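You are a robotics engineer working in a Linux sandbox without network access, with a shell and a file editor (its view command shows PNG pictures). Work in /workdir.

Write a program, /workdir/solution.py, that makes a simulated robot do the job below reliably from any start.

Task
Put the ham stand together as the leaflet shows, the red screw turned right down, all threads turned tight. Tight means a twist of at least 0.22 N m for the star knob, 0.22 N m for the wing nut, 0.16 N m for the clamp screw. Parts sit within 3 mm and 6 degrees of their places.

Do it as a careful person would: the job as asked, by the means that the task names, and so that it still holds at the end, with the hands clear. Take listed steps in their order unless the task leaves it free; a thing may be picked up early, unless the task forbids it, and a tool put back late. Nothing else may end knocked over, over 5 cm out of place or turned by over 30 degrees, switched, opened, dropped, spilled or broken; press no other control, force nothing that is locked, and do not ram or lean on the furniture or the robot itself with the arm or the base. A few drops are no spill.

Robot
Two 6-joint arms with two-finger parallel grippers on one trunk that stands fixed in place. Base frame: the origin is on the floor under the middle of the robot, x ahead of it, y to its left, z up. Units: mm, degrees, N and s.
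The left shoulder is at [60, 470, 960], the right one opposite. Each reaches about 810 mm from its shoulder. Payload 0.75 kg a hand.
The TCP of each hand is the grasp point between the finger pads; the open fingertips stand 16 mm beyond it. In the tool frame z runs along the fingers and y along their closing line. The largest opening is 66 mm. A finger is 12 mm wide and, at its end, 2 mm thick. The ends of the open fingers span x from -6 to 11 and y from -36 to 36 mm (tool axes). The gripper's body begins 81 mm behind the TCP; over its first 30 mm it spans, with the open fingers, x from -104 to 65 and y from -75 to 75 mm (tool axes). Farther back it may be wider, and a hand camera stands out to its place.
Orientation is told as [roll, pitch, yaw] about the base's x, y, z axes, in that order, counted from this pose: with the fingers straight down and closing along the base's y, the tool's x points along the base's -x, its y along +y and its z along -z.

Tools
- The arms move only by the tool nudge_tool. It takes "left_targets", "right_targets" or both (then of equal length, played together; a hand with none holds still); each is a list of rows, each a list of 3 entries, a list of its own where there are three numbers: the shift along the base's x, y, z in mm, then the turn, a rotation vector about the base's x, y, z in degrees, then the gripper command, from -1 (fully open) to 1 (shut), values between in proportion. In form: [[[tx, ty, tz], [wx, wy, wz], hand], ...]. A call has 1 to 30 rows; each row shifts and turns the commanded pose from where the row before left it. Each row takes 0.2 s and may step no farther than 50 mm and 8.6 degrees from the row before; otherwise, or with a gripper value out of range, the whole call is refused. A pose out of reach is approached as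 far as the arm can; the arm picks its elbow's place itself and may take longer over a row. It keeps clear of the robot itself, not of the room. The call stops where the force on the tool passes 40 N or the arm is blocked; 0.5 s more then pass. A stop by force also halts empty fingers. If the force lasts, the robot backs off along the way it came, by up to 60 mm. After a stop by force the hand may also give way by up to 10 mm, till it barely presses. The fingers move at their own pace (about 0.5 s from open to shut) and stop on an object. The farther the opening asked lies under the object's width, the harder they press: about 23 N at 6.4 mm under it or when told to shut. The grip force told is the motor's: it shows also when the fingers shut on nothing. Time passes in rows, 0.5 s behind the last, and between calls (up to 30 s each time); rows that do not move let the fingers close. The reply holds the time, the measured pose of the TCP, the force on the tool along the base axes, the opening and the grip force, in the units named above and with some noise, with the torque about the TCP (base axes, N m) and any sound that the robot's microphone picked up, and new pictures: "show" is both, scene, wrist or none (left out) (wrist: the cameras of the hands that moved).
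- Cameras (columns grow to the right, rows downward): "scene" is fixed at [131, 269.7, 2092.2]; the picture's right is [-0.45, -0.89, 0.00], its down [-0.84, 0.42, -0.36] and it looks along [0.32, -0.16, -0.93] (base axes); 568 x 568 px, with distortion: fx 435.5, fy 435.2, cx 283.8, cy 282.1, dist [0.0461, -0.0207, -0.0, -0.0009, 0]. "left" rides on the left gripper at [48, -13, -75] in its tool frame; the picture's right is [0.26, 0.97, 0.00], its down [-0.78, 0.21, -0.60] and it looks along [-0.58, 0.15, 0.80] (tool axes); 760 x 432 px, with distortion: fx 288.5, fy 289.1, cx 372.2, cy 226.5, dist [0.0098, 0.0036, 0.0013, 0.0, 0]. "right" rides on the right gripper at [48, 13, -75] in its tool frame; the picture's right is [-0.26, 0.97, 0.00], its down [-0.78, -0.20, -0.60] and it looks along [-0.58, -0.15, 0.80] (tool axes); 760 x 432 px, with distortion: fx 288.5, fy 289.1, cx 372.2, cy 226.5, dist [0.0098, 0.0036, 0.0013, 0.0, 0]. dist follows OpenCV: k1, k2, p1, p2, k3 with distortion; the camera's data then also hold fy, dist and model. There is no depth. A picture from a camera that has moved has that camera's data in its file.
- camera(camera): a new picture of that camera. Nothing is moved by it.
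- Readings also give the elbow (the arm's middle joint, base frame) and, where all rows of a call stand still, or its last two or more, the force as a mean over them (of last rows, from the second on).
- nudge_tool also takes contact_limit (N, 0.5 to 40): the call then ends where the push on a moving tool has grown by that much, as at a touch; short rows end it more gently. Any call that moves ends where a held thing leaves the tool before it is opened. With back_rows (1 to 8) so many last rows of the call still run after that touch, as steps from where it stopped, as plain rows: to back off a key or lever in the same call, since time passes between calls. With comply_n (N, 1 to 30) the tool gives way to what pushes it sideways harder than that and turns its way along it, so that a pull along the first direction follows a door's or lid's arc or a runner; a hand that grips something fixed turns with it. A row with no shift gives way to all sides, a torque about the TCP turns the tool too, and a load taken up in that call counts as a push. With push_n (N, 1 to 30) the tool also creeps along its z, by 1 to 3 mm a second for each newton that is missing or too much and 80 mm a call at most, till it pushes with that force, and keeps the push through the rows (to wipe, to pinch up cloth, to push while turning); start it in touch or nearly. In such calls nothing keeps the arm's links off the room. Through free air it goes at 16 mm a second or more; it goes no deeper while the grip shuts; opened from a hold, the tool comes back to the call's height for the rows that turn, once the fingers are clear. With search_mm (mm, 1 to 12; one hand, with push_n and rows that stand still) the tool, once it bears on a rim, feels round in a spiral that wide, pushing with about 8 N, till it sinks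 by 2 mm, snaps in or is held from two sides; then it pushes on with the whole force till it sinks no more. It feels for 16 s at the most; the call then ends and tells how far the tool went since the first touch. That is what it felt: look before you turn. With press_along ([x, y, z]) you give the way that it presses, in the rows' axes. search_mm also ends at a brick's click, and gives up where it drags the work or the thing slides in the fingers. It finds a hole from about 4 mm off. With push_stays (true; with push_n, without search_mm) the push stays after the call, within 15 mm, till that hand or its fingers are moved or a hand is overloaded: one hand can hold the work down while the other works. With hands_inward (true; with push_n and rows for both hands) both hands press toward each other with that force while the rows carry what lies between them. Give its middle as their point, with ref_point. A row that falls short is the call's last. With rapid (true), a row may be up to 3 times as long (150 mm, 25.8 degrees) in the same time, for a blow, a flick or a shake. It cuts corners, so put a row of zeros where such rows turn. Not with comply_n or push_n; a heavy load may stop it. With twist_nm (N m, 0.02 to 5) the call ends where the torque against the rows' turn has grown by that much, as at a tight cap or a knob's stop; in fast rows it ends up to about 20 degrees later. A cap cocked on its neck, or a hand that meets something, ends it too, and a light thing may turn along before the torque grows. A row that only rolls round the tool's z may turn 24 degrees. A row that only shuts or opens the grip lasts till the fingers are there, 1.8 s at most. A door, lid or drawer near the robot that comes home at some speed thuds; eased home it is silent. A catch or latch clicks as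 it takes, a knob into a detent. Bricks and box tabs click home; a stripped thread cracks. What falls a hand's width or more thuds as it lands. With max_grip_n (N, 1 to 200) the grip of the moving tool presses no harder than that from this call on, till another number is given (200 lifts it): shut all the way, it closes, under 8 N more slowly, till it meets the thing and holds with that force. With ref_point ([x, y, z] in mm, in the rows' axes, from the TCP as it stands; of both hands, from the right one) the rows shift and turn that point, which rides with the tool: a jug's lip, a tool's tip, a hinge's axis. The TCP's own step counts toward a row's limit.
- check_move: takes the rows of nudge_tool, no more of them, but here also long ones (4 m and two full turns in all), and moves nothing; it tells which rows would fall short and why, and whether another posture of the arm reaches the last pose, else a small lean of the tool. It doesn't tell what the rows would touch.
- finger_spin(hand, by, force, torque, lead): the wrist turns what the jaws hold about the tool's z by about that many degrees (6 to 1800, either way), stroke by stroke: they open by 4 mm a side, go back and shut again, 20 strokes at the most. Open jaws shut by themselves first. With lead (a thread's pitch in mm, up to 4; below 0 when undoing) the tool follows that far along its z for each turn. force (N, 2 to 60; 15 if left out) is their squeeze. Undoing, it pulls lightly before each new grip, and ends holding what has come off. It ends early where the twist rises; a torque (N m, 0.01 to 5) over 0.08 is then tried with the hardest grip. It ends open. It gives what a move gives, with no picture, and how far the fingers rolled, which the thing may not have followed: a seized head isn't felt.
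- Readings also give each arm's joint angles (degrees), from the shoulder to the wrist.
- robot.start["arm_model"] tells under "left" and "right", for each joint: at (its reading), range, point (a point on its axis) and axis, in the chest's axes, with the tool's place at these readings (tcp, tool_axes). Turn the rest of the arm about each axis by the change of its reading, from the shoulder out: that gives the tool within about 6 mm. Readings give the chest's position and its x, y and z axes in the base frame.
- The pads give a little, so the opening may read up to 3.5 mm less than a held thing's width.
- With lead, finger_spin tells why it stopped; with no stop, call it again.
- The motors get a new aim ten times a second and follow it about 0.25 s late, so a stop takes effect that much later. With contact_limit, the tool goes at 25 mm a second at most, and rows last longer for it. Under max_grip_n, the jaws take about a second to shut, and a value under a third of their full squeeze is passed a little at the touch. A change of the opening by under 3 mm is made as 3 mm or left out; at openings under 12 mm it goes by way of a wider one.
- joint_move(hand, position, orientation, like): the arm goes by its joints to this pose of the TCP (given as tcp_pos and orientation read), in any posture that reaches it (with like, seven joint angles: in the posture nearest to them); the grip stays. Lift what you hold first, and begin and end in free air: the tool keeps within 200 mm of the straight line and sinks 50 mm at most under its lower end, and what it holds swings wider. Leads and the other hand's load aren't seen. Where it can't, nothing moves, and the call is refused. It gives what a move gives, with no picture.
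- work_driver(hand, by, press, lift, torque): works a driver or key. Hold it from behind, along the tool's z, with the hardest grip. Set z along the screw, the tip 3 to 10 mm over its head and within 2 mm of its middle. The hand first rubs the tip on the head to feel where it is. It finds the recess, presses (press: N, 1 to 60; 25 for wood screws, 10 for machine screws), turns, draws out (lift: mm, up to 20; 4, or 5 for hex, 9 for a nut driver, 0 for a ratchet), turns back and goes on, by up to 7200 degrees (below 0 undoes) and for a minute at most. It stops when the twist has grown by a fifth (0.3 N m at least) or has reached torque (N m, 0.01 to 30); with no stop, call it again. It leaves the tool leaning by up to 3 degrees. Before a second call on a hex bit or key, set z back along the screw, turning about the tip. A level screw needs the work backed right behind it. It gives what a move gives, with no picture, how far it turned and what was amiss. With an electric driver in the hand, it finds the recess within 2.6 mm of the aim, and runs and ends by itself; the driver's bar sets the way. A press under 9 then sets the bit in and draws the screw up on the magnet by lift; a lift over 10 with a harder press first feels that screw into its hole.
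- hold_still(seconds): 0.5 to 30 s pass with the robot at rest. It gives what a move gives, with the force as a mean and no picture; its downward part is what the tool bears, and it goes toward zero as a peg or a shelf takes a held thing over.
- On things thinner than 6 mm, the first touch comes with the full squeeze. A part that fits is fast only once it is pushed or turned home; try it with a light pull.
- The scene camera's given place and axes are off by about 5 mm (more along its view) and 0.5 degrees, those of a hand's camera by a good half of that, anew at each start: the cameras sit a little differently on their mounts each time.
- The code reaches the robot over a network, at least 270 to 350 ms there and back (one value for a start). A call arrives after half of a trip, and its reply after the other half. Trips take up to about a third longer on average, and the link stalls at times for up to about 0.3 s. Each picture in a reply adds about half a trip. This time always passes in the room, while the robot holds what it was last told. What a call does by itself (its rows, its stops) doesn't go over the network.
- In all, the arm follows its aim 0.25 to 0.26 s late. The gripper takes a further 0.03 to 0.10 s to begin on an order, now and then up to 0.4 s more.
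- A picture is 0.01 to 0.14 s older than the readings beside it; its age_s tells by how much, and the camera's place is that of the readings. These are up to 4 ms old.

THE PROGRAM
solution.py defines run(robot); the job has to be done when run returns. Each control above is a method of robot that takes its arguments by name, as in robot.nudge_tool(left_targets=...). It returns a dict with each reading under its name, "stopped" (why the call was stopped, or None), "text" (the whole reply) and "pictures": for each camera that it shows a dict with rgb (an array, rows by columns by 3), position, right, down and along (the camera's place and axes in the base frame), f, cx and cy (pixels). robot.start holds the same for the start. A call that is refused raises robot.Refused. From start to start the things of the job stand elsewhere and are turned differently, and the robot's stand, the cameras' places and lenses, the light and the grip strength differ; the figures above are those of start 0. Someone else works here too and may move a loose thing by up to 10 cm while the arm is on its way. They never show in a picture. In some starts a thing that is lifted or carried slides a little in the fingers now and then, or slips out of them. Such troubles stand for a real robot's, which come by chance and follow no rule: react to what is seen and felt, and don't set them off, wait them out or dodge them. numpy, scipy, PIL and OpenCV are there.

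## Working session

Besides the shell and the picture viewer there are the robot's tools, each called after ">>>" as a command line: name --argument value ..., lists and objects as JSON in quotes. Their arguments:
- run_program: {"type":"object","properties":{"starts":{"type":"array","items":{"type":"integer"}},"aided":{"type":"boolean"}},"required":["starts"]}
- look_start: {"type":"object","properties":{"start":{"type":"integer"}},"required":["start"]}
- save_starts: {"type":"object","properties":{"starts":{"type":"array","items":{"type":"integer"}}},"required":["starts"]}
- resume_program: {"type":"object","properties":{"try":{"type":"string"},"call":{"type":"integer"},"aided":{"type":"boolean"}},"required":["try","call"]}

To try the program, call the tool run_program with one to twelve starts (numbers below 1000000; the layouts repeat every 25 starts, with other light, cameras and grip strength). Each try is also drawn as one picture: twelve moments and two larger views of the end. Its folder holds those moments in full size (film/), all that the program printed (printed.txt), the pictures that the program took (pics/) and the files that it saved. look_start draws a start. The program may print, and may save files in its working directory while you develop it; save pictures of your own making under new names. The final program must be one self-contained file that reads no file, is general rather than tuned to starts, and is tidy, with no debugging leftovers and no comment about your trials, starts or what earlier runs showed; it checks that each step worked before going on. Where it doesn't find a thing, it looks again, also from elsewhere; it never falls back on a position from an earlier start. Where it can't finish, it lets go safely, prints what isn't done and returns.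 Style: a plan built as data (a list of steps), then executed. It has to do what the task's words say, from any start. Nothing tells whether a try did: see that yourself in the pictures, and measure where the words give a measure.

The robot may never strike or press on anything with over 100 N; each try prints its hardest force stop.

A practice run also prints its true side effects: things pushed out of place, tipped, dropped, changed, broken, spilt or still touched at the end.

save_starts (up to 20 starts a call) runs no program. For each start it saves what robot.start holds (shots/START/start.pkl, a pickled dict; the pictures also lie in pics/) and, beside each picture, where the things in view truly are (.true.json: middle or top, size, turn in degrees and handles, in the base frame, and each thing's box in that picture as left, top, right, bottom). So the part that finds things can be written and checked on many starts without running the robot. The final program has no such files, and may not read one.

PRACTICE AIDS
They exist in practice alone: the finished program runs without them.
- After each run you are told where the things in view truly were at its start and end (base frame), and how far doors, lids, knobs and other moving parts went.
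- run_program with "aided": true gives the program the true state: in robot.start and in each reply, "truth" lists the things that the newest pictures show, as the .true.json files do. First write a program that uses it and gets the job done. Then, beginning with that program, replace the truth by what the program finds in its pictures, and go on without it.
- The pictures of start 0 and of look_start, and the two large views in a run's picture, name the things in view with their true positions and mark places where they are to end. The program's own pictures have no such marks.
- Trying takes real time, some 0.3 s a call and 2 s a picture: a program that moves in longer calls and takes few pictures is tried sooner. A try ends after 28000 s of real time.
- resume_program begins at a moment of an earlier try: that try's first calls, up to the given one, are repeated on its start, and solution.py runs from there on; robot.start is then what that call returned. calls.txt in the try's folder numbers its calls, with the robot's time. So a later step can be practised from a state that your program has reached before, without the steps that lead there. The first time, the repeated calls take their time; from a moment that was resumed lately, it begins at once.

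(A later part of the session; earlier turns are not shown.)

>>> run_program --starts '[22,10,18,20,13,21,3,17]' --aided true

```text
start 22: the program ran to its end; ended at 2855 s after 1241 calls; force stops 0; side effects: ham pin1 on the floor; picture: runs/023_start22/film.png
truly, at the start (base frame, mm): column foot ring middle [452.0, 291.0, 913.0], turned 90.0 degrees; turned column middle [676.0, 363.0, 940.0], turned -170.0 degrees; spacer sleeve middle [497.0, 452.0, 923.0], turned 108.0 degrees; steady pin middle [593.0, -220.0, 946.0], turned -90.0 degrees; column foot ring middle [420.0, 389.0, 913.0], turned -36.0 degrees; turned column middle [667.0, 300.0, 940.0], turned 4.0 degrees; spacer sleeve middle [460.0, 538.0, 923.0], turned -150.0 degrees; steady pin middle [593.0, -275.0, 946.0], turned -90.0 degrees; notched yoke middle [526.0, 355.0, 922.0], turned -90.0 degrees; clamp bar middle [616.0, 607.0, 913.0], turned -90.0 degrees; cradle foot middle [483.0, -231.0, 926.0], turned -101.0 degrees; ham cradle middle [681.0, -492.0, 928.0], turned -26.0 degrees; drip dish middle [493.0, -484.0, 917.0], turned -60.0 degrees; star knob middle [648.0, 476.0, 913.0], turned -163.0 degrees; wing nut middle [417.0, -173.0, 916.0], turned 73.0 degrees; star knob middle [517.0, 568.0, 921.0], turned 150.0 degrees
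truly, at the end (base frame, mm): column foot ring middle [456.0, 294.0, 913.0], turned 91.0 degrees; turned column middle [676.0, 363.0, 940.0], turned -170.0 degrees; spacer sleeve middle [500.0, 455.0, 923.0], turned 108.0 degrees; column foot ring middle [423.0, 392.0, 913.0], turned -36.0 degrees; turned column middle [667.0, 300.0, 940.0], turned 4.0 degrees; spacer sleeve middle [463.0, 541.0, 923.0], turned -150.0 degrees; steady pin middle [583.0, -9.0, 947.0], turned -121.0 degrees; notched yoke middle [530.0, 358.0, 922.0], turned -90.0 degrees; clamp bar middle [618.0, 612.0, 913.0], turned -89.0 degrees; cradle foot middle [528.0, -91.0, 947.0], turned -180.0 degrees; ham cradle middle [528.0, -91.0, 969.0], turned 1.0 degrees; drip dish middle [528.0, 88.0, 937.0], turned 91.0 degrees; star knob middle [648.0, 476.0, 913.0], turned -163.0 degrees; wing nut middle [485.0, -92.0, 951.0], turned 160.0 degrees; star knob middle [519.0, 571.0, 921.0], turned 150.0 degrees; wing nut middle [573.0, -92.0, 952.0], turned -1.0 degrees
[192 424]    ! far wing nut: a nut beside it seems to have been moved
[470 1023] FAILED GiveUp('DEV time cap')  ['run', 'do', 'tighten', 'work', 'watch', 'look', 'f']
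[814 1793]    ! far steady pin: the part is not where it was
[863 1912]    ! far steady pin: the part is not where it was
[878 1954]    ! None {'heard': 'thud, thud'} travel go
[1044 2355]    ! far steady pin: the part is not where it was
[1062 2403] FAILED GiveUp('DEV time cap')  ['run', 'do', 'next_part', 'search', 'sweep', 'look', 'f']
[1239 2846] FAILED GiveUp('the part is nowhere to be seen')  ['run', 'do', 'next_part']

start 10: the program ran to its end; ended at 2610 s after 1165 calls; force stops 1, the hardest at 40 N; side effects: none; picture: runs/023_start10/film.png
truly, at the start (base frame, mm): column foot ring middle [374.0, 413.0, 913.0], turned -17.0 degrees; turned column middle [613.0, 390.0, 940.0], turned -137.0 degrees; spacer sleeve middle [563.0, 430.0, 923.0], turned -114.0 degrees; steady pin middle [543.0, -170.0, 946.0], turned -90.0 degrees; column foot ring middle [618.0, 555.0, 905.0], turned 129.0 degrees; turned column middle [495.0, 620.0, 948.0], turned -30.0 degrees; spacer sleeve middle [574.0, 323.0, 923.0], turned 112.0 degrees; steady pin middle [543.0, -225.0, 946.0], turned -90.0 degrees; notched yoke middle [476.0, 405.0, 922.0], turned -90.0 degrees; clamp bar middle [350.0, 531.0, 910.0], turned -90.0 degrees; cradle foot middle [471.0, -210.0, 929.0], turned -90.0 degrees; ham cradle middle [641.0, -398.0, 928.0], turned -76.0 degrees; drip dish middle [436.0, -438.0, 917.0], turned -58.0 degrees; star knob middle [409.0, 613.0, 921.0], turned 142.0 degrees; wing nut middle [352.0, -219.0, 908.0], turned -93.0 degrees; star knob middle [576.0, 625.0, 921.0], turned -130.0 degrees
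truly, at the end (base frame, mm): column foot ring middle [372.0, 387.0, 913.0], turned -17.0 degrees; turned column middle [613.0, 390.0, 940.0], turned -137.0 degrees; spacer sleeve middle [560.0, 403.0, 923.0], turned -114.0 degrees; steady pin middle [400.0, -316.0, 938.0], turned -24.0 degrees; column foot ring middle [618.0, 555.0, 905.0], turned 129.0 degrees; turned column middle [493.0, 595.0, 948.0], turned -30.0 degrees; spacer sleeve middle [571.0, 297.0, 923.0], turned 112.0 degrees; steady pin middle [525.0, 11.0, 947.0], turned -139.0 degrees; notched yoke middle [473.0, 379.0, 922.0], turned -90.0 degrees; clamp bar middle [348.0, 530.0, 906.0], turned -90.0 degrees; cradle foot middle [470.0, -73.0, 947.0], turned 179.0 degrees; ham cradle middle [470.0, -73.0, 969.0], turned -1.0 degrees; drip dish middle [472.0, 107.0, 937.0], turned -90.0 degrees; star knob middle [407.0, 587.0, 921.0], turned 142.0 degrees; wing nut middle [426.0, -72.0, 951.0], turned -129.0 degrees; star knob middle [574.0, 599.0, 921.0], turned -130.0 degrees
[195 454]    ! stopped in row 9 (right hand): the force on the tool passed its limit at 40 N (the readings are from after the stop); the commanded pose is now the measured one {} travel go
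[195 454]    ! far wing nut: stopped in row 9 (right hand): the force on the tool passed its limit at 40 N (the readings are from after the stop); the commanded pose is now the measured one
[343 781]    ! far wing nut: it is not to be seen on its thread
[470 1106] FAILED GiveUp('DEV time cap')  ['run', 'do', 'tighten', 'work', 'watch', 'look', 'f']
[480 1138]    ! near wing nut: the part is not where it was
[985 2189]    ! near steady pin: the part is not where it was
[1163 2601] FAILED GiveUp('the part is nowhere to be seen')  ['run', 'do', 'next_part']

start 18: the program crashed; ended at 1798 s after 789 calls; force stops 0; side effects: ham rose1 is still touched; picture: runs/023_start18/film.png
truly, at the start (base frame, mm): column foot ring middle [360.0, 257.0, 912.0], turned -20.0 degrees; turned column middle [376.0, 354.0, 948.0], turned 7.0 degrees; spacer sleeve middle [639.0, 237.0, 915.0], turned -159.0 degrees; steady pin middle [543.0, -270.0, 946.0], turned -90.0 degrees; column foot ring middle [585.0, 206.0, 912.0], turned 102.0 degrees; turned column middle [496.0, 473.0, 948.0], turned 104.0 degrees; spacer sleeve middle [601.0, 415.0, 908.0], turned 88.0 degrees; steady pin middle [543.0, -325.0, 946.0], turned -90.0 degrees; notched yoke middle [495.0, 286.0, 922.0], turned 97.0 degrees; clamp bar middle [524.0, 578.0, 912.0], turned 156.0 degrees; cradle foot middle [471.0, -310.0, 929.0], turned -90.0 degrees; ham cradle middle [541.0, -484.0, 936.0], turned -90.0 degrees; drip dish middle [451.0, -507.0, 917.0], turned 66.0 degrees; star knob middle [405.0, 577.0, 913.0], turned -176.0 degrees; wing nut middle [366.0, -144.0, 916.0], turned -79.0 degrees; star knob middle [438.0, 353.0, 921.0], turned -16.0 degrees
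truly, at the end (base frame, mm): turned column middle [365.0, 365.0, 948.0], turned 5.0 degrees; spacer sleeve middle [639.0, 237.0, 915.0], turned -159.0 degrees; steady pin middle [378.0, -388.0, 914.0], turned -105.0 degrees; column foot ring middle [584.0, 206.0, 909.0], turned 102.0 degrees; turned column middle [490.0, 479.0, 948.0], turned 102.0 degrees; spacer sleeve middle [601.0, 415.0, 908.0], turned 88.0 degrees; steady pin middle [501.0, -56.0, 947.0], turned -138.0 degrees; notched yoke middle [481.0, 292.0, 922.0], turned 95.0 degrees; clamp bar middle [524.0, 580.0, 912.0], turned 156.0 degrees; cradle foot middle [442.0, -136.0, 947.0], turned 178.0 degrees; ham cradle middle [442.0, -136.0, 969.0], turned 178.0 degrees; drip dish middle [449.0, 43.0, 937.0], turned -92.0 degrees; star knob middle [405.0, 577.0, 913.0], turned -176.0 degrees; wing nut middle [486.0, -139.0, 951.0], turned 132.0 degrees; star knob middle [427.0, 361.0, 921.0], turned -18.0 degrees; wing nut middle [591.0, -502.0, 910.0], turned -34.0 degrees
3 1332]    ! None {'heard': 'thud'} rub enter
[602 1364]    ! far steady pin: the part is not where it was
[789 1797]    ! far steady pin: there is no place to look at the part from
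[789 1797]    ! far steady pin: there is no place to look at the part from
[789 1797]    ! far steady pin: there is no place to look at the part from
[789 1797]    ! far steady pin: there is no place to look at the part from
[789 1797]    ! far steady pin: there is no place to look at the part from
[789 1797]    ! far steady pin: there is no place to look at the part from
[789 1797]    ! far steady pin: there is no place to look at the part from
[789 1797]    ! far steady pin: there is no place to look at the part from
[789 1797]    ! far steady pin: there is no place to look at the part from
[789 1797]    ! far steady pin: there is no place to look at the part from
[789 1797]    ! far steady pin: there is no place to look at the part from
[789 1797]    ! far steady pin: there is no place to look at the part from
[789 1797]    ! far steady pin: there is no place to look at the part from
[789 1797]    ! far steady pin: there is no place to look at the part from
[789 1797]    ! far steady pin: there is no place to look at the part from
[789 1797]    ! far steady pin: there is no place to look at the part from
[789 1797] FAILED GiveUp('too many tries')  ['run', 'do']
Traceback (most recent call last):
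  File "solution.py", line 4009, in run
    try: job.do(step)
         ~~~~~~^^^^^^
  File "solution.py", line 2095, in do
    raise GiveUp('too many tries')
<run_path>.GiveUp: too many tries

During handling of the above exception, another exception occurred:

Traceback (most recent call last):
  File "solution.py", line 4012, in run
    job.stand_down()
    ~~~~~~~~~~~~~~^^
  File "solution.py", line 2300, in stand_down
    self.park()
    ~~~~~~~~~^^
  File "solution.py", line 1605, in park
    self.go(self.busy, self.busy.parked, self.room())
    ~~~~~~~^^^^^^^^^^^^^^^^^^^^^^^^^^^^^^^^^^^^^^^^^^
  File "solution.py", line 1599, in go
    stops = route(arm, room.whole, goal, np.vstack([*map(finger_skin, openings), load]))
  File "solution.py", line 1196, in route
    raise NoWay(f'the {arm.side} arm finds no free way')
<run_path>.NoWay: the left arm finds no free way

start 20: the program ran to its end; ended at 2826 s after 1198 calls; force stops 0; side effects: none; picture: runs/023_start20/film.png
truly, at the start (base frame, mm): column foot ring middle [308.0, 125.0, 911.0], turned 170.0 degrees; turned column middle [553.0, 390.0, 940.0], turned -161.0 degrees; spacer sleeve middle [559.0, 450.0, 915.0], turned 97.0 degrees; steady pin middle [493.0, -220.0, 946.0], turned -90.0 degrees; column foot ring middle [318.0, 404.0, 913.0], turned -142.0 degrees; turned column middle [556.0, 564.0, 940.0], turned -80.0 degrees; spacer sleeve middle [341.0, 510.0, 923.0], turned -90.0 degrees; steady pin middle [493.0, -275.0, 946.0], turned -90.0 degrees; notched yoke middle [512.0, 338.0, 922.0], turned 180.0 degrees; clamp bar middle [426.0, 520.0, 921.0], turned -90.0 degrees; cradle foot middle [389.0, -225.0, 927.0], turned 63.0 degrees; ham cradle middle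 [464.0, -399.0, 936.0], turned -106.0 degrees; drip dish middle [383.0, -425.0, 917.0], turned -90.0 degrees; star knob middle [333.0, 467.0, 921.0], turned -22.0 degrees; wing nut middle [297.0, -210.0, 908.0], turned -49.0 degrees; star knob middle [338.0, 570.0, 921.0], turned 130.0 degrees
truly, at the end (base frame, mm): turned column middle [553.0, 390.0, 940.0], turned -161.0 degrees; spacer sleeve middle [559.0, 450.0, 915.0], turned 97.0 degrees; steady pin middle [321.0, 104.0, 914.0], turned 173.0 degrees; column foot ring middle [318.0, 403.0, 913.0], turned -142.0 degrees; turned column middle [556.0, 564.0, 940.0], turned -80.0 degrees; spacer sleeve middle [341.0, 509.0, 923.0], turned -91.0 degrees; steady pin middle [478.0, -14.0, 947.0], turned -170.0 degrees; notched yoke middle [512.0, 337.0, 922.0], turned 180.0 degrees; clamp bar middle [426.0, 519.0, 921.0], turned -90.0 degrees; cradle foot middle [424.0, -96.0, 947.0], turned -180.0 degrees; ham cradle middle [424.0, -96.0, 969.0], turned -179.0 degrees; drip dish middle [424.0, 84.0, 937.0], turned -90.0 degrees; star knob middle [333.0, 466.0, 921.0], turned -22.0 degrees; wing nut middle [467.0, -96.0, 951.0], turned -134.0 degrees; star knob middle [338.0, 569.0, 921.0], turned 130.0 degrees; wing nut middle [379.0, -96.0, 951.0], turned 144.0 degrees
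[305 720]    ! near wing nut: the part is not where it was
[631 1500]    ! far steady pin: the part is not where it was
[715 1658]    ! None {'heard': 'thud'} travel go
[716 1658]    ! far steady pin: the part is not where it was
[842 1973]    ! far steady pin: the part is not where it was
[899 2113] FAILED GiveUp('DEV time cap')  ['run', 'do', 'next_part', 'search', 'sweep', 'look', 'f']
[1108 2630]    ! near steady pin: the part is not where it was
[1196 2821] FAILED GiveUp('DEV time cap')  ['run', 'do', 'next_part', 'search', 'sweep', 'look', 'f']

start 13: the program ran to its end; ended at 2499 s after 1072 calls; force stops 0; side effects: none; picture: runs/023_start13/film.png
truly, at the start (base frame, mm): column foot ring middle [449.0, 194.0, 913.0], turned 21.0 degrees; turned column middle [632.0, 206.0, 948.0], turned 34.0 degrees; spacer sleeve middle [504.0, 357.0, 923.0], turned -138.0 degrees; steady pin middle [593.0, -320.0, 946.0], turned -90.0 degrees; column foot ring middle [465.0, 487.0, 913.0], turned 116.0 degrees; turned column middle [670.0, 286.0, 940.0], turned -155.0 degrees; spacer sleeve middle [643.0, 130.0, 915.0], turned -34.0 degrees; steady pin middle [593.0, -375.0, 946.0], turned -90.0 degrees; notched yoke middle [526.0, 255.0, 922.0], turned -90.0 degrees; clamp bar middle [608.0, 496.0, 914.0], turned 150.0 degrees; cradle foot middle [521.0, -360.0, 929.0], turned -90.0 degrees; ham cradle middle [674.0, -595.0, 919.0], turned -128.0 degrees; drip dish middle [496.0, -572.0, 917.0], turned 28.0 degrees; star knob middle [414.0, 346.0, 921.0], turned 122.0 degrees; wing nut middle [635.0, -404.0, 910.0], turned -76.0 degrees; star knob middle [474.0, 297.0, 921.0], turned -77.0 degrees
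truly, at the end (base frame, mm): turned column middle [474.0, 106.0, 983.0], turned 97.0 degrees; spacer sleeve middle [570.0, 106.0, 1066.0], turned -141.0 degrees; steady pin middle [592.0, -319.0, 946.0], turned -90.0 degrees; column foot ring middle [475.0, 106.0, 938.0], turned 114.0 degrees; turned column middle [570.0, 107.0, 983.0], turned 172.0 degrees; spacer sleeve middle [474.0, 106.0, 1066.0], turned -21.0 degrees; steady pin middle [592.0, -374.0, 946.0], turned -90.0 degrees; notched yoke middle [522.0, 107.0, 1037.0], turned 0.0 degrees; clamp bar middle [522.0, 106.0, 1087.0], turned 180.0 degrees; cradle foot middle [520.0, -359.0, 929.0], turned -90.0 degrees; ham cradle middle [670.0, -693.0, 919.0], turned -125.0 degrees; drip dish middle [495.0, -571.0, 917.0], turned 28.0 degrees; star knob middle [570.0, 106.0, 1106.0], turned 77.0 degrees; wing nut middle [636.0, -403.0, 909.0], turned -77.0 degrees; star knob middle [474.0, 106.0, 1106.0], turned -40.0 degrees; wing nut middle [419.0, -395.0, 916.0], turned -17.0 degrees
[288 689]    ! near column: a sleeve beside it seems to have been moved
[850 1975]    ! red clamp screw: a pin beside it seems to have been moved
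[866 2013]    ! red clamp screw: a cradle beside it seems to have been moved

start 21: the program ran to its end; ended at 2081 s after 912 calls; force stops 0; side effects: none; picture: runs/023_start21/film.png
truly, at the start (base frame, mm): column foot ring middle [423.0, 263.0, 913.0], turned -3.0 degrees; turned column middle [533.0, 578.0, 940.0], turned 49.0 degrees; spacer sleeve middle [655.0, 439.0, 915.0], turned 123.0 degrees; steady pin middle [593.0, -270.0, 946.0], turned -90.0 degrees; column foot ring middle [415.0, 355.0, 913.0], turned -156.0 degrees; turned column middle [571.0, 523.0, 948.0], turned -150.0 degrees; spacer sleeve middle [665.0, 533.0, 915.0], turned 20.0 degrees; steady pin middle [593.0, -325.0, 946.0], turned -90.0 degrees; notched yoke middle [526.0, 305.0, 922.0], turned -90.0 degrees; clamp bar middle [480.0, 408.0, 914.0], turned 12.0 degrees; cradle foot middle [497.0, -472.0, 922.0], turned 69.0 degrees; ham cradle middle [591.0, -484.0, 936.0], turned 90.0 degrees; drip dish middle [700.0, -462.0, 909.0], turned 82.0 degrees; star knob middle [655.0, 356.0, 913.0], turned 38.0 degrees; wing nut middle [468.0, -293.0, 916.0], turned -70.0 degrees; star knob middle [423.0, 489.0, 921.0], turned 101.0 degrees
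truly, at the end (base frame, mm): column foot ring middle [474.0, 157.0, 938.0], turned -26.0 degrees; turned column middle [473.0, 156.0, 983.0], turned -23.0 degrees; spacer sleeve middle [569.0, 157.0, 1066.0], turned 33.0 degrees; steady pin middle [592.0, -269.0, 946.0], turned -90.0 degrees; column foot ring middle [569.0, 156.0, 938.0], turned 79.0 degrees; turned column middle [569.0, 157.0, 983.0], turned 82.0 degrees; spacer sleeve middle [473.0, 157.0, 1066.0], turned -7.0 degrees; steady pin middle [592.0, -324.0, 946.0], turned -90.0 degrees; notched yoke middle [522.0, 156.0, 1037.0], turned 0.0 degrees; clamp bar middle [522.0, 157.0, 1087.0], turned 0.0 degrees; cradle foot middle [496.0, -471.0, 922.0], turned 69.0 degrees; ham cradle middle [590.0, -483.0, 936.0], turned 90.0 degrees; drip dish middle [700.0, -462.0, 909.0], turned 82.0 degrees; star knob middle [474.0, 156.0, 1106.0], turned 14.0 degrees; wing nut middle [482.0, -238.0, 915.0], turned -62.0 degrees; star knob middle [570.0, 157.0, 1106.0], turned -37.0 degrees
[352 738]    ! far spacer sleeve: a sleeve beside it seems to have been moved
[722 1611]    ! red clamp screw: a nut beside it seems to have been moved

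start 3: the program ran to its end; ended at 2033 s after 906 calls; force stops 0; side effects: none; picture: runs/023_start3/film.png
truly, at the start (base frame, mm): column foot ring middle [360.0, 420.0, 912.0], turned -126.0 degrees; turned column middle [417.0, 394.0, 948.0], turned 93.0 degrees; spacer sleeve middle [350.0, 517.0, 915.0], turned -76.0 degrees; steady pin middle [543.0, -220.0, 946.0], turned -90.0 degrees; column foot ring middle [618.0, 316.0, 905.0], turned -95.0 degrees; turned column middle [638.0, 436.0, 925.0], turned -49.0 degrees; spacer sleeve middle [523.0, 349.0, 923.0], turned 102.0 degrees; steady pin middle [543.0, -275.0, 946.0], turned -90.0 degrees; notched yoke middle [476.0, 355.0, 922.0], turned -90.0 degrees; clamp bar middle [469.0, 612.0, 912.0], turned 163.0 degrees; cradle foot middle [471.0, -260.0, 929.0], turned -90.0 degrees; ham cradle middle [729.0, -359.0, 928.0], turned -121.0 degrees; drip dish middle [474.0, -474.0, 917.0], turned 92.0 degrees; star knob middle [557.0, 506.0, 921.0], turned 122.0 degrees; wing nut middle [356.0, -98.0, 908.0], turned 35.0 degrees; star knob middle [405.0, 343.0, 921.0], turned -52.0 degrees
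truly, at the end (base frame, mm): turned column middle [522.0, 205.0, 983.0], turned -52.0 degrees; steady pin middle [543.0, -220.0, 946.0], turned -90.0 degrees; column foot ring middle [425.0, 205.0, 938.0], turned -110.0 degrees; turned column middle [426.0, 206.0, 983.0], turned -16.0 degrees; steady pin middle [543.0, -275.0, 946.0], turned -90.0 degrees; notched yoke middle [474.0, 206.0, 1037.0], turned 0.0 degrees; clamp bar middle [473.0, 206.0, 1087.0], turned 0.0 degrees; cradle foot middle [471.0, -260.0, 929.0], turned -90.0 degrees; ham cradle middle [729.0, -359.0, 928.0], turned -121.0 degrees; drip dish middle [474.0, -474.0, 917.0], turned 92.0 degrees; star knob middle [426.0, 206.0, 1106.0], turned 134.0 degrees; wing nut middle [355.0, -98.0, 908.0], turned 35.0 degrees; star knob middle [522.0, 206.0, 1106.0], turned -168.0 degrees; wing nut middle [381.0, -398.0, 916.0], turned 3.0 degrees; clamp screw middle [473.0, 206.0, 1090.0], turned 67.0 degrees; bowl middle [500.0, -640.0, 935.0], turned -90.0 degrees

start 17: the program ran to its end; ended at 2022 s after 868 calls; force stops 0; side effects: none; picture: runs/023_start17/film.png
truly, at the start (base frame, mm): column foot ring middle [335.0, 472.0, 913.0], turned -156.0 degrees; turned column middle [563.0, 234.0, 935.0], turned -111.0 degrees; spacer sleeve middle [331.0, 367.0, 923.0], turned -54.0 degrees; steady pin middle [493.0, -220.0, 946.0], turned -90.0 degrees; column foot ring middle [530.0, 311.0, 913.0], turned -167.0 degrees; turned column middle [562.0, 435.0, 940.0], turned -106.0 degrees; spacer sleeve middle [440.0, 525.0, 923.0], turned 140.0 degrees; steady pin middle [493.0, -275.0, 946.0], turned -90.0 degrees; notched yoke middle [550.0, 534.0, 919.0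], turned 72.0 degrees; clamp bar middle [377.0, 619.0, 906.0], turned 175.0 degrees; cradle foot middle [361.0, -217.0, 922.0], turned -154.0 degrees; ham cradle middle [621.0, -398.0, 928.0], turned -86.0 degrees; drip dish middle [413.0, -456.0, 917.0], turned -104.0 degrees; star knob middle [457.0, 400.0, 921.0], turned 75.0 degrees; wing nut middle [422.0, -344.0, 916.0], turned 2.0 degrees; star knob middle [436.0, 281.0, 921.0], turned -10.0 degrees
truly, at the end (base frame, mm): column foot ring middle [472.0, 203.0, 938.0], turned 171.0 degrees; turned column middle [377.0, 203.0, 983.0], turned 158.0 degrees; spacer sleeve middle [472.0, 203.0, 1066.0], turned -161.0 degrees; steady pin middle [494.0, -222.0, 946.0], turned -90.0 degrees; column foot ring middle [376.0, 203.0, 938.0], turned -175.0 degrees; turned column middle [471.0, 203.0, 983.0], turned 112.0 degrees; spacer sleeve middle [377.0, 203.0, 1066.0], turned -172.0 degrees; steady pin middle [494.0, -277.0, 946.0], turned -90.0 degrees; notched yoke middle [425.0, 202.0, 1037.0], turned 0.0 degrees; clamp bar middle [425.0, 203.0, 1087.0], turned -180.0 degrees; cradle foot middle [362.0, -218.0, 922.0], turned -154.0 degrees; ham cradle middle [621.0, -398.0, 928.0], turned -86.0 degrees; drip dish middle [414.0, -457.0, 917.0], turned -104.0 degrees; star knob middle [472.0, 203.0, 1106.0], turned 123.0 degrees; wing nut middle [425.0, -345.0, 916.0], turned 2.0 degrees; star knob middle [376.0, 203.0, 1106.0], turned 76.0 degrees
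[93 242]    ! far foot ring: a knob beside it seems to have been moved
```

```bash
cd /workdir; for s in 22 20; do echo == $s; awk '/STEP 5/{p=1} p' runs/023_start$s/log.txt | cut -c1-190 | head -48; done
```

```text
== 22
[772 1702] STEP 5 far steady pin
[777 1718]   board [-0.9  0.8 -0.2]  yaw -0.10
[779 1723]   locate v135 True moved 7.2 0.81/0.79 truth+9.5+0.2-3.3 tilt 0/177
[781 1729]   locate v136 True moved 5.1 0.73/0.80 truth+6.7+2.9-0.6 tilt 0/177
[781 1729]   pick right at [  70. -324.   47.] cost 2.0 pinch 0 tilt 46 hold (6.0 0.0 48.5|-0 -135 -0)
[788 1739]   hold v137 open 11.0/12.0 shift(tool) [0.  0.1 0. ] [0. 0. 0.] 0.48/0.34 truth+7.2+2.4+0.5 tilt 0/3
[791 1753]   hold v138 open 11.0/12.0 shift(tool) [-4.2 -0.2  2.8] [-0.  0. -0.] 0.65/0.02 truth+5.7+2.8+4.1 tilt 2/1
[793 1756]   hold v139 open 11.0/12.0 shift(tool) [0.2 0.1 0.1] [ 0. -0.  0.] 0.60/0.04 truth+5.7+2.2+4.0 tilt 2/0
[793 1756]   board [-0.6  0.4 -0.4]  yaw -0.17
[799 1765]   enter True calls 6 tilt 45 off (0.5 0.0 -4.1|-1 0 0) F [5.7 7.  4.4]
[803 1771]   hold v140 open 11.0/12.0 shift(tool) [ 3.6  0.  -3.1] [0. 0. 0.] 0.64/0.07 truth+5.8+3.3-0.2 tilt 1/1
[803 1771]   lower True fall 0.00 z 82 66 66
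[803 1771]   let go at (54.6 -60.9 17.3|1 1 -164) F [ 0.9 -1.2  3.8]
[810 1787]   board [-0.8 -0.2  0.3]  yaw -0.12
[814 1793]   board [-1.1 -0.2  0. ]  yaw -0.20
[814 1793]   locate v144 False moved 0.0 0.33/0.35 truth+6.7+3.8+1.4 tilt 0/0
[814 1793]    ! far steady pin: the part is not where it was
[822 1808] spot 4 views; odd [('pin', array([  60., -262.,   69.]), 'truth+16.6-4.2-23.2 tilt 0/90')] missing []
[824 1813]   locate v149 True moved 49.9 0.92/0.77 truth-2.3-1.1-1.2 tilt 0/113
[826 1816]   locate v150 True moved 7.4 0.76/0.75 truth-6.4-1.0+2.6 tilt 0/108
[828 1818]   locate v151 True moved 8.1 0.74/0.64 truth-10.1-2.3+8.8 tilt 0/106
[831 1829]   locate v152 True moved 52.6 0.84/0.78 truth+6.9+2.2+4.8 tilt 0/180
[834 1843]   locate v153 True moved 2.1 0.78/0.67 truth+6.9+2.1+5.6 tilt 0/177
[834 1843]   pick right at [  70. -268.   40.] cost 4.2 pinch 0 tilt 44 hold (8.5 0.0 50.9|-0 -135 -0)
[847 1859]   hold v154 open 11.0/12.0 shift(tool) [ 4.  -0.2 -6.7] [-1.  4. -1.] 0.77/0.37 truth+7.5+3.7-2.4 tilt 2/3
[850 1873]   hold v155 open 11.0/12.0 shift(tool) [-0.1  0.  -0.1] [0. 0. 0.] 0.56/0.01 truth+6.4+2.4-1.9 tilt 2/0
[850 1873]   put down (0.0 -55.0 33.0|-0 -0 -165) fall 0.00 cost 8.2
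[852 1877]   let go at (1.9 -52.7 34.8|2 0 -165) F [1.6 2.9 8.3]
[860 1902]   locate v156 True moved 67.0 0.71/0.61 truth+40.3+6.7-25.5 tilt 0/86
[863 1912]   locate v157 False moved 0.0 0.34/0.49 truth+40.3+6.7-25.5 tilt 0/86
[863 1912]    ! far steady pin: the part is not where it was
[878 1954]    ! None {'heard': 'thud, thud'} travel go
[902 2018] spot 4 views; odd [] missing ['pin']
[926 2067] spot 12 views; odd [] missing ['pin']
[951 2122] spot 12 views; odd [] missing ['pin']
[988 2204] spot 12 views; odd [] missing ['pin']
[1041 2341] spot 12 views; odd [] missing ['pin']
[1044 2355]   locate v240 False moved 0.0 0.00/0.00 truth-9.6+211.0-0.7 tilt 0/0
[1044 2355]    ! far steady pin: the part is not where it was
[1053 2381] spot 4 views; odd [] missing ['pin']
[1062 2403] FAILED GiveUp('DEV time cap')  ['run', 'do', 'next_part', 'search', 'sweep', 'look', 'f']
[1064 2411] CHECKPOINT next [6] cpu 134 mem 405
[1064 2411] STEP 6 near steady pin
[1068 2423]   board [-0.2 -0.1 -0.3]  yaw -0.22
[1092 2472] spot 12 views; odd [] missing ['pin']
[1140 2598] spot 12 views; odd [] missing ['pin']
[1185 2704] spot 12 views; odd [] missing ['pin']
[1239 2846] spot 12 views; odd [] missing ['pin']
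== 20
[587 1412] STEP 5 far steady pin
[592 1429]   board [-0.6 -0.5  0. ]  yaw -0.03
[594 1437]   locate v142 True moved 5.5 0.80/0.76 truth+0.0+2.3+1.3 tilt 0/7
[597 1447]   locate v143 True moved 5.5 0.73/0.78 truth+0.1+0.2+1.4 tilt 0/0
[597 1447]   pick right at [  70. -325.   45.] cost 0.4 pinch 0 tilt 45 hold (-2.5 0.0 52.0|0 135 0)
[605 1458]   hold v144 open 10.4/12.0 shift(tool) [-0.5 -0.1 -0.2] [ 0. -1. -0.] 0.77/0.55 truth+1.1-0.3+1.4 tilt 0/1
[607 1464]   hold v145 open 10.4/12.0 shift(tool) [0.1 0.3 0.1] [-0. -0.  0.] 0.84/0.72 truth+0.4-0.2+0.7 tilt 0/0
[607 1464]   board [-0.7 -0.5  0. ]  yaw 0.02
[616 1477]   enter True calls 9 tilt 44 off (-0.2 -0.0 -3.9|0 0 -0) F [1.3 2.6 1. ]
[620 1482]   hold v146 open 10.4/12.0 shift(tool) [-0.   0.1 -0.1] [-0.  1.  0.] 0.42/0.55 truth+0.4-0.2+1.3 tilt 0/1
[620 1482]   lower True fall 0.00 z 70 66 66
[620 1482]   let go at (54.2 -62.8 15.7|0 1 -0) F [-3.7 -4.9  2. ]
[627 1494]   board [0. 0. 0.] REBASED (0.5 -3.2 -0.0|0 -0 0) yaw 0.00
[631 1500]   board [0.  1.7 0. ]  yaw -0.07
[631 1500]   locate v150 False moved 0.0 0.26/0.39 truth+0.7-0.6+1.0 tilt 0/0
[631 1500]    ! far steady pin: the part is not where it was
[639 1515] spot 4 views; odd [('pin', array([  84., -292.,   43.]), 'truth-13.7+21.7+2.7 tilt 0/78')] missing []
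[641 1522]   locate v155 True moved 6.9 0.85/0.78 truth-1.1+3.7+4.5 tilt 0/5
[644 1534]   locate v156 True moved 2.0 0.54/0.78 truth-0.7+2.3+4.9 tilt 0/5
[644 1534]   pick right at [  71. -272.   41.] cost 1.0 pinch 0 tilt 50 hold (-2.5 0.0 52.0|0 135 0)
[654 1547]   hold v157 open 10.8/12.0 shift(tool) [-1.4 -0.1 -0.7] [ 0. -1. -0.] 0.87/0.45 truth-0.4+2.0+3.6 tilt 0/6
[656 1554]   hold v158 open 10.8/12.0 shift(tool) [ 1.2 -0.2  0.6] [ 0.  1. -0.] 0.77/0.71 truth-0.3+3.7+5.1 tilt 6/1
[656 1554]   board [-0.3 -0.4  0.2]  yaw -0.13
[678 1587]   enter False calls 22 tilt 51 off (1.0 -0.7 9.6|-4 -5 2) F [-3.1  5.1 21.6]
[681 1590]   hold v159 open 10.8/12.0 shift(tool) [-1.3  0.1 -4.3] [-1.  9.  1.] 0.61/0.68 truth-0.5+3.4+1.1 tilt 14/6
[683 1593]   hold v160 open 10.8/12.0 shift(tool) [0.1 0.1 0.1] [ 0.  0. -0.] 0.48/0.68 truth+0.2+3.8+1.5 tilt 10/1
[683 1593]   board [-0.5 -0.4  0.3]  yaw -0.18
[700 1621]   enter False calls 17 tilt 55 off (0.5 4.9 10.3|2 -1 -1) F [ 2.8 13.3 21. ]
[703 1623]   hold v161 open 10.8/12.0 shift(tool) [-0.5  0.1  0. ] [ 1.  6. -1.] 0.68/0.55 truth-0.9+3.5+1.7 tilt 16/8
[705 1627]   hold v162 open 10.8/12.0 shift(tool) [ 0.4 -0.1  0.1] [-0.  0.  0.] 0.87/0.64 truth-0.9+2.7+0.6 tilt 9/1
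[705 1627]   put down (-52.0 20.0 33.0|0 0 30) fall 0.00 cost 7.3
[707 1632]   let go at (-51.3 21.8 32.2|0 -0 30) F [0.9 0.  2.8]
[714 1652]   locate v163 True moved 62.5 0.73/0.43 truth-6.5+46.8+21.9 tilt 0/29
[715 1658]    ! None {'heard': 'thud'} travel go
[716 1658]   locate v164 False moved 0.0 0.19/0.35 truth-52.5+77.8-27.1 tilt 90/29
[716 1658]    ! far steady pin: the part is not where it was
[748 1731] spot 4 views; odd [] missing ['pin']
[794 1851] spot 12 views; odd [] missing ['pin']
[840 1969] spot 12 views; odd [('pin', array([ 57., -67.,  47.]), 'truth-1.7+4.0+0.3 tilt 0/0')] missing []
[842 1973]   locate v223 False moved 0.0 0.34/0.21 truth-1.7+4.0+0.3 tilt 0/0
[842 1973]    ! far steady pin: the part is not where it was
[879 2069] spot 4 views; odd [] missing ['pin']
[899 2113] FAILED GiveUp('DEV time cap')  ['run', 'do', 'next_part', 'search', 'sweep', 'look', 'f']
[901 2120] CHECKPOINT next [6] cpu 150 mem 405
[901 2120] STEP 6 near steady pin
[906 2134]   board [0. 0. 0.] REBASED (-0.9 4.6 0.2|0 -0 0) yaw 0.00
[943 2216] spot 12 views; odd [] missing ['pin']
[995 2340] spot 12 views; odd [] missing ['pin']
```

```bash
cd /workdir; cat v2.py | head -40; rm -f view/*.png; Z=1 M=b python v2.py 23.22:135,136,137,138,141,142,143,144; ls view
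```

```text
from label import *
ims=[]; mode=os.environ.get('M','f')
for spec in sys.argv[1:]:
    r,ns=spec.split(':'); run=r if 'start' in r else '%03d_start%s'%(int(r.split('.')[0]),r.split('.')[1]); R=rec(run)
    for n in eval('[%s]'%ns):
        v=shot(run,R,n); d=v.shot; items=[(PARTS[f[0]],f[1]) for f in d['fits']][-1:]; kind=PLAN[d['step']].kind if d['step'] is not None else None
        c=apply(items[0][1],items[0][0].middle) if items else apply(v.tool,[0,0,10]); z=float(os.environ.get('Z',1.5)); sz=(380/z,300/z)
        for it in ([items] if mode=='f' else [[],items] if mode=='b' else [[]]): im=draw(v,it,c,sz,z,1.15); cv2.putText(im,'%s %d %s'%(r,n,d['tag'][:18]),(3,14),0,.5,(255,255,0)); ims.append(im)
        if mode=='n':
            L=cv2.resize(np.argmax([v.labels[l] for l in LABELS[:-1]],0).astype(np.uint8),(760,432),interpolation=0); L[v.covered>0]=128; v.rgb=show(v.rgb,L); ims.append(draw(v,items,c,sz,z,1))
sheet(ims,4)
a.png
```

View /workdir/view/a.png

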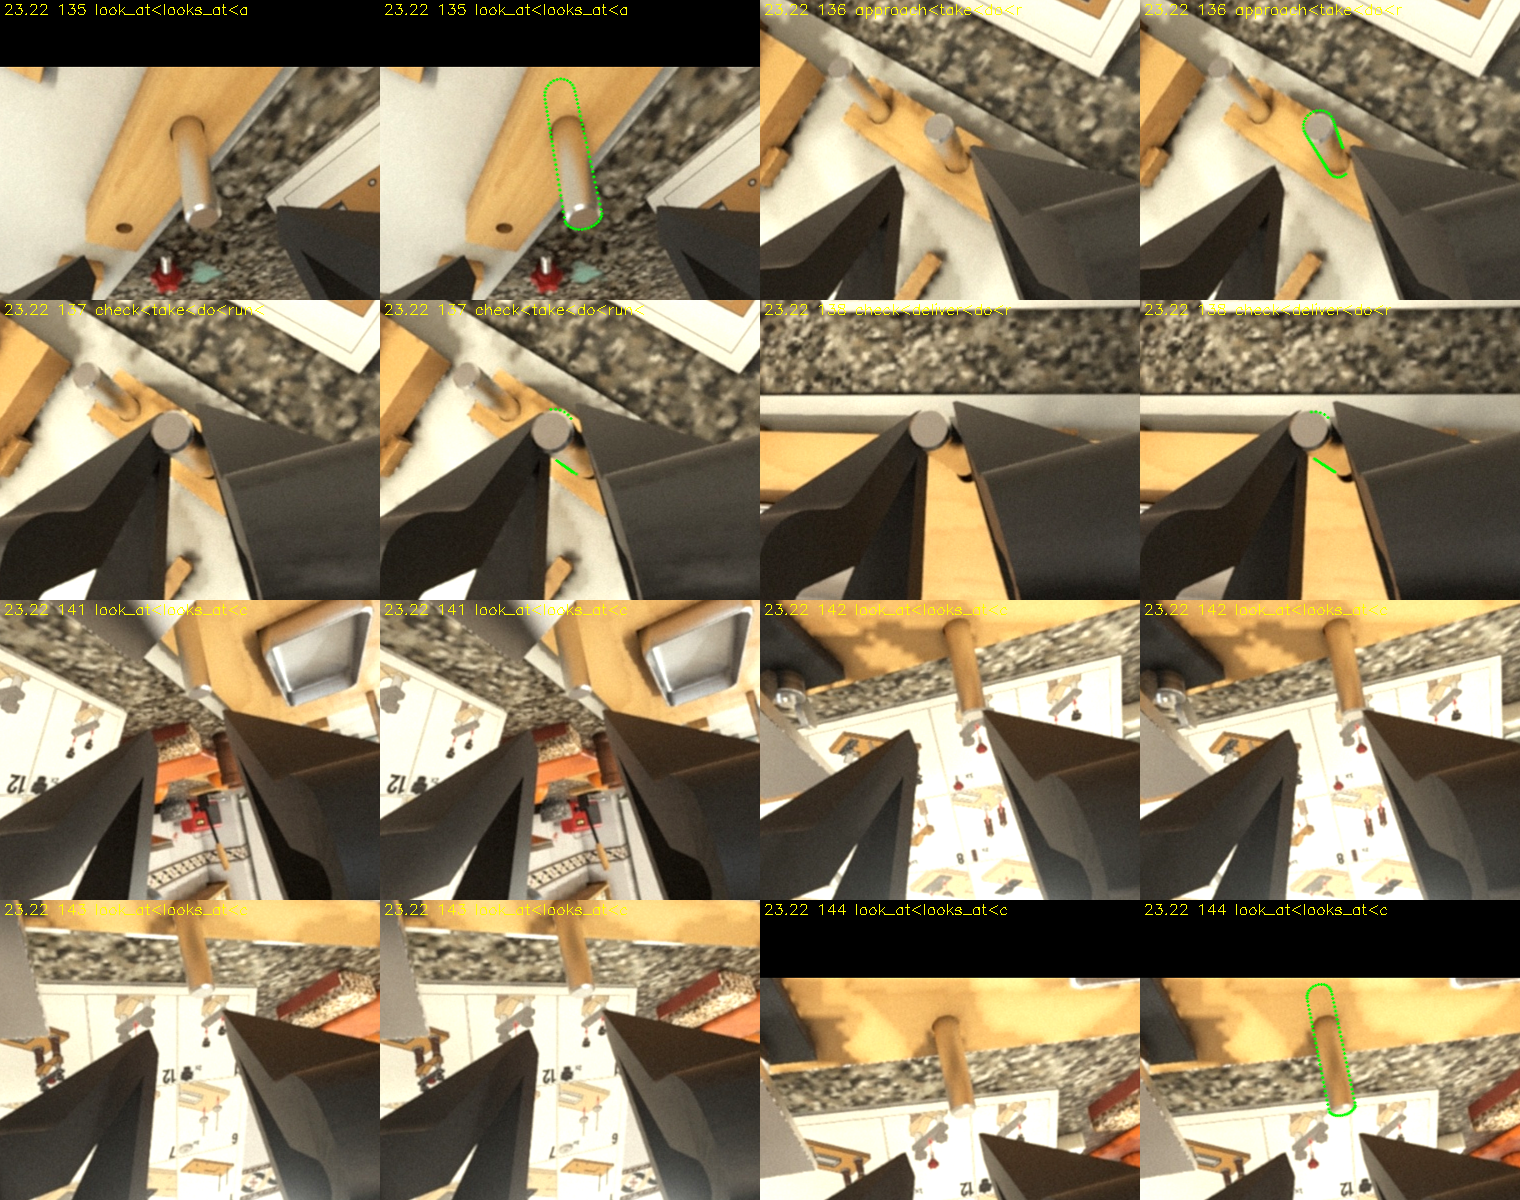

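```bash
cd /workdir; for s in 22; do echo == $s; awk '/STEP 0/{p=1} /STEP 3/{p=0} p' runs/023_start$s/log.txt | cut -c1-170 | grep -v "locate\|board\|hold v" | head -90; done
```

```text
== 22
[78 200] STEP 0 cradle foot on the studs
[87 224]   pick right at [ -40. -282.   26.] cost 0.5 pinch 0 tilt 53 hold (-3.2 0.0 25.6|0 128 0)
[116 267]   enter True calls 10 tilt 51 off (0.2 0.1 -4.9|0 0 -0) F [ 0.3  0.6 -1.1]
[120 273]   lower True fall 0.00 z 64 58 56
[120 273]   let go at (0.3 -144.1 32.9|0 -0 0) F [-0.6  0.8  0.5]
[127 286]   confirm v44 True 0.83/0.92 (0.9 0.2 -1.3|-0 -0 -0) truth+1.2+0.5-0.1 tilt 0/0
[128 288] CHECKPOINT next [1] cpu 41 mem 324
[128 288] STEP 1 far wing nut
[136 316]   pick right at [-109. -429.   17.] cost 20.5 pinch 1 tilt 18 hold (-2.5 14.5 5.0|90 -0 -0)
[150 337]   put down (-73.5 -390.8 13.9|34 20 58) fall 0.00 cost 20.9
[152 342]   let go at (-72.0 -390.8 12.9|34 19 58) F [-0.6  0.6  3.7]
[161 366]   pick right at [ -75. -388.   18.] cost 9.4 pinch 0 tilt 22 hold (7.1 0.0 17.1|-0 -158 -0)
[179 399]   put down (-75.0 -390.0 8.0|0 0 160) fall 6.00 cost 17.7
[181 403]   let go at (-75.4 -391.0 14.0|-0 -0 160) F [ 1.5 -0.4  2.1]
[192 424]    ! far wing nut: a nut beside it seems to have been moved
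[196 436]   pick right at [ -74. -391.   18.] cost 9.3 pinch 0 tilt 23 hold (7.1 0.0 17.1|-0 -158 -0)
[215 468]   enter True calls 9 tilt 22 off (1.5 0.8 -3.7|-0 -1 -0) F [3.9 4.2 0.4]
[217 471]   let go at (45.0 -147.5 54.9|1 -1 177) F [-6.2 -4.6 -0.3]
[228 493]   confirm v67 False 0.54/0.77 (6.0 -52.2 -0.3|-16 -115 -117) truth-154.6-35.0-24.6 tilt 90/88
[233 510]   pick right at [  49. -187.   41.] cost 21.3 pinch 1 tilt 31 hold (10.6 12.1 5.0|-42 -101 101)
[254 539]   put down (-73.8 -390.0 13.2|33 19 116) fall 0.00 cost 18.5
[256 544]   let go at (-72.4 -389.1 11.9|33 19 117) F [-1.   0.3  4.7]
[263 559]   pick right at [ -75. -390.   18.] cost 9.3 pinch 0 tilt 22 hold (7.1 0.0 17.1|-0 -158 -0)
[276 580]   put down (-75.0 -390.0 8.0|-0 -0 -120) fall 3.00 cost 17.5
[278 585]   let go at (-75.9 -389.6 10.7|-0 0 -120) F [-0.2 -0.1  0.3]
[285 600]   pick right at [ -76. -390.   18.] cost 9.3 pinch 0 tilt 23 hold (7.1 0.0 17.1|-0 -158 -0)
[313 641]   enter True calls 9 tilt 23 off (-0.6 0.4 -4.5|0 0 0) F [6.1 4.5 2.7]
[315 643]   let go at (43.3 -144.9 48.7|-2 -1 178) F [-6.5 -5.2 -1.3]
[322 656]   confirm v82 True 0.81/0.87 (0.0 0.0 8.0|-0 2 178) truth-149.0-77.0-42.9 tilt 90/0
[323 658] CHECKPOINT next [1] cpu 73 mem 340
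[323 658]   turning right tilt [21. 18. 21. 27. 28. 25. 25.] slant [ -5. -10. -20. -10.   0.   3.   0.] elbow [42. 31. 37. 30. 43. 48. 46.] span 195.00 h 8.0 to 0.0
[340 697]   stroke  2 to 17 False open 0.00 M -0.03 F [-6.8 -4.4 -1.6] [ 1.  -0.   5.1] [ 0.8 -2.9 10.3] stopped t hand): the held 
[345 707]   stroke  4 to 41 False open 0.00 M -0.06 F [6.1 2.8 4.5] [ 0.2 -0.5  1. ] [ 1.8 -0.5  6. ] stopped t hand): the held 
[356 733]   thread v83 z 6.7->6.2 yaw 166->158 0.61/0.81 truth-152.0-76.0-41.1 tilt 90/0
[359 745]   stroke  2 to 180 False open 14.00 M 0.01 F [-13.   -9.3   0.8] [ 0.2  1.  -0.2] [-4.4  0.8 -1.1]  
[368 764]   stroke  2 to 18 False open 0.00 M -0.03 F [3.7 2.9 4.1] [0.1 0.3 3.8] [-0.8  0.8  5.4] stopped t hand): the held 
[375 780]   stroke  5 to 157 False open 14.00 M 0.02 F [-2.4 -4.8 -4.1] [ 1.2 -1.2 -5.2] [0.  0.3 2. ]  
[384 810]   thread v84 z 4.4->4.8 yaw -17->25 0.64/0.78 truth-152.0-76.0-39.7 tilt 90/0
[391 826]   stroke  0 to 195 False open 14.00 M 0.03 F [-5.3 -5.5 -6.4] [-0.1 -0.7 -6.1] [ 0.  -0.3  2.3]  
[405 869]   stroke  0 to 194 False open 13.90 M 0.02 F [-2.7 -4.9 -1.9] [-0.8  0.7 -2.8] [0.5 0.3 4.5]  
[412 888]   stroke  2 to 73 False open 0.00 M -0.02 F [6.5 2.8 4.9] [0.  0.4 0.2] [ 3.8 -1.2  7.9] stopped ht hand): the held
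[414 890]   thread v85 z 2.5->3.1 yaw 88->-177 0.42/0.80 truth-147.0-76.0-38.0 tilt 90/0
[421 908]   stroke  0 to 195 False open 13.90 M 0.00 F [ 0.  -0.9 -2.8] [ 0.2 -0.1 -4.5] [3.1 1.  4.2]  
[429 927]   stroke  1 to 42 False open 0.00 M -0.04 F [3.8 4.4 2.5] [ 0.5 -0.3  3.3] [ 2.2 -1.   7.7] stopped t hand): the held 
[434 936]   stroke  7 to 34 False open 0.00 M -0.01 F [6.5 2.4 5.3] [-0.4 -0.4 -1.2] [ 2.4 -2.2  7.7] stopped t hand): the held 
[441 950]   stroke  11 to 100 False open 14.00 M 0.04 F [2.9 2.8 5. ] [1.  0.1 2.8] [ 4.6  2.9 -3.7] stopped ht hand): the held
[444 959]   thread v86 z 1.8->1.8 yaw 173->173 0.12/0.39 truth-143.0-75.0-36.7 tilt 90/0
[450 975]   stroke  1 to 187 False open 2.90 M 0.02 F [-0.4 -2.1 -0.8] [-0.3  0.8  1. ] [ 5.8 -2.7  5. ]  
[457 998]   stroke  1 to 187 False open 3.10 M 0.03 F [-8.4 -4.8  0.3] [ 0.2 -0.4  0.4] [-5.5  5.2  1.6]  
[465 1014]   stroke  2 to 5 True open 4.00 M 0.27 F [4.8 4.1 6.3] [-0.2  0.1 -1.8] [-6.2  5.  -1.1] stopped t hand): the torqu
[466 1017]   stroke slow 2 to 5 True open 4.00 M 0.35 F [4.8 4.7 5.3] [-6.2  5.  -1.1] [-6.   5.  -0.8] stopped t hand): the torqu
[470 1023] FAILED GiveUp('DEV time cap')  ['run', 'do', 'tighten', 'work', 'watch', 'look', 'f']
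[473 1033] CHECKPOINT next [2] cpu 75 mem 340
[473 1033] STEP 2 near wing nut
[482 1059]   pick right at [-106. -222.   16.] cost 17.7 pinch 1 tilt 12 hold (-4.1 17.1 5.0|-30 110 -110)
[500 1083]   put down (-73.9 -390.4 13.2|21 25 39) fall 0.00 cost 15.5
[502 1087]   let go at (-72.7 -389.8 11.9|21 25 39) F [ 1.4 -0.6  3.6]
[509 1102]   pick right at [ -73. -390.   18.] cost 6.4 pinch 0 tilt 7 hold (4.1 0.0 18.6|-0 -173 -0)
[522 1127]   enter True calls 5 tilt 8 off (0.6 -0.5 -4.9|0 0 1) F [4.5 3.8 4.6]
[524 1130]   let go at (-44.0 -144.3 47.7|-1 -0 154) F [-5.3 -5.2  0.2]
[531 1140]   confirm v99 True 0.83/0.83 (0.0 -0.4 7.2|0 4 153) truth+7.0+3.1+0.1 tilt 0/0
[532 1142] CHECKPOINT next [2] cpu 82 mem 340
[532 1142]   turning right tilt [ 7.  7.  7. 10. 10. 10. 10.] slant [-5. -5. -5.  0.  0.  0.  0.] elbow [48. 45. 43. 44. 50. 51. 46.] span 195.00 h 7.2 to 0.0
[551 1197]   stroke  2 to 179 False open 3.10 M 0.04 F [-6.9 -6.2  3.5] [1.6 0.5 6. ] [-2.8  2.3  7.6]  
[560 1223]   thread v100 z 4.7->5.4 yaw 147->-176 0.64/0.75 truth+7.0+4.1-0.1 tilt 0/0
[588 1303]   thread v101 z 2.8->3.4 yaw 148->-171 0.56/0.74 truth+6.0+3.1-1.1 tilt 0/0
[610 1371]   stroke  2 to 179 False open 14.00 M 0.21 F [-5.8 -6.4 -3.8] [ 0.2 -0.2  0.7] [-1.7  0.6  0.3]  
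[612 1378]   thread v102 z 0.8->1.2 yaw 146->-168 0.55/0.74 truth+6.0+3.1-0.9 tilt 0/0
[615 1385]   stroke  0 to 33 True open 14.90 M -0.02 F [3.2 4.  5.6] [-0.2  0.3 -0.6] [-0.5  0.5 -0.1] stopped t hand): the torqu
[616 1391]   stroke slow 0 to 60 True open 16.20 M 0.96 F [-0.9 -1.6 -7.1] [-0.5  0.5 -0.1] [-1.6  1.4  0.3]  
[618 1394]   thread v103 z 1.0->0.5 yaw 133->162 0.38/0.60 truth+6.0+3.1-0.3 tilt 0/0
[622 1404]   stroke  0 to 57 True open 15.30 M 0.18 F [-3.7 -3.8 -4. ] [ 0.1  0.1 -1.6] [-1.5  1.2 -0.1] stopped ht hand): the torq
[623 1406]   stroke slow 0 to 58 True open 15.50 M 0.29 F [-2.5 -3.6 -2.5] [-1.5  1.2 -0.1] [-1.5  1.3 -0.1] stopped t hand): the torqu
[631 1418]   confirm v105 True 0.60/0.74 (0.4 1.0 0.2|-3 -0 159) truth+7.1+3.5+0.0 tilt 0/0
[632 1421] CHECKPOINT next [3] cpu 85 mem 340
```

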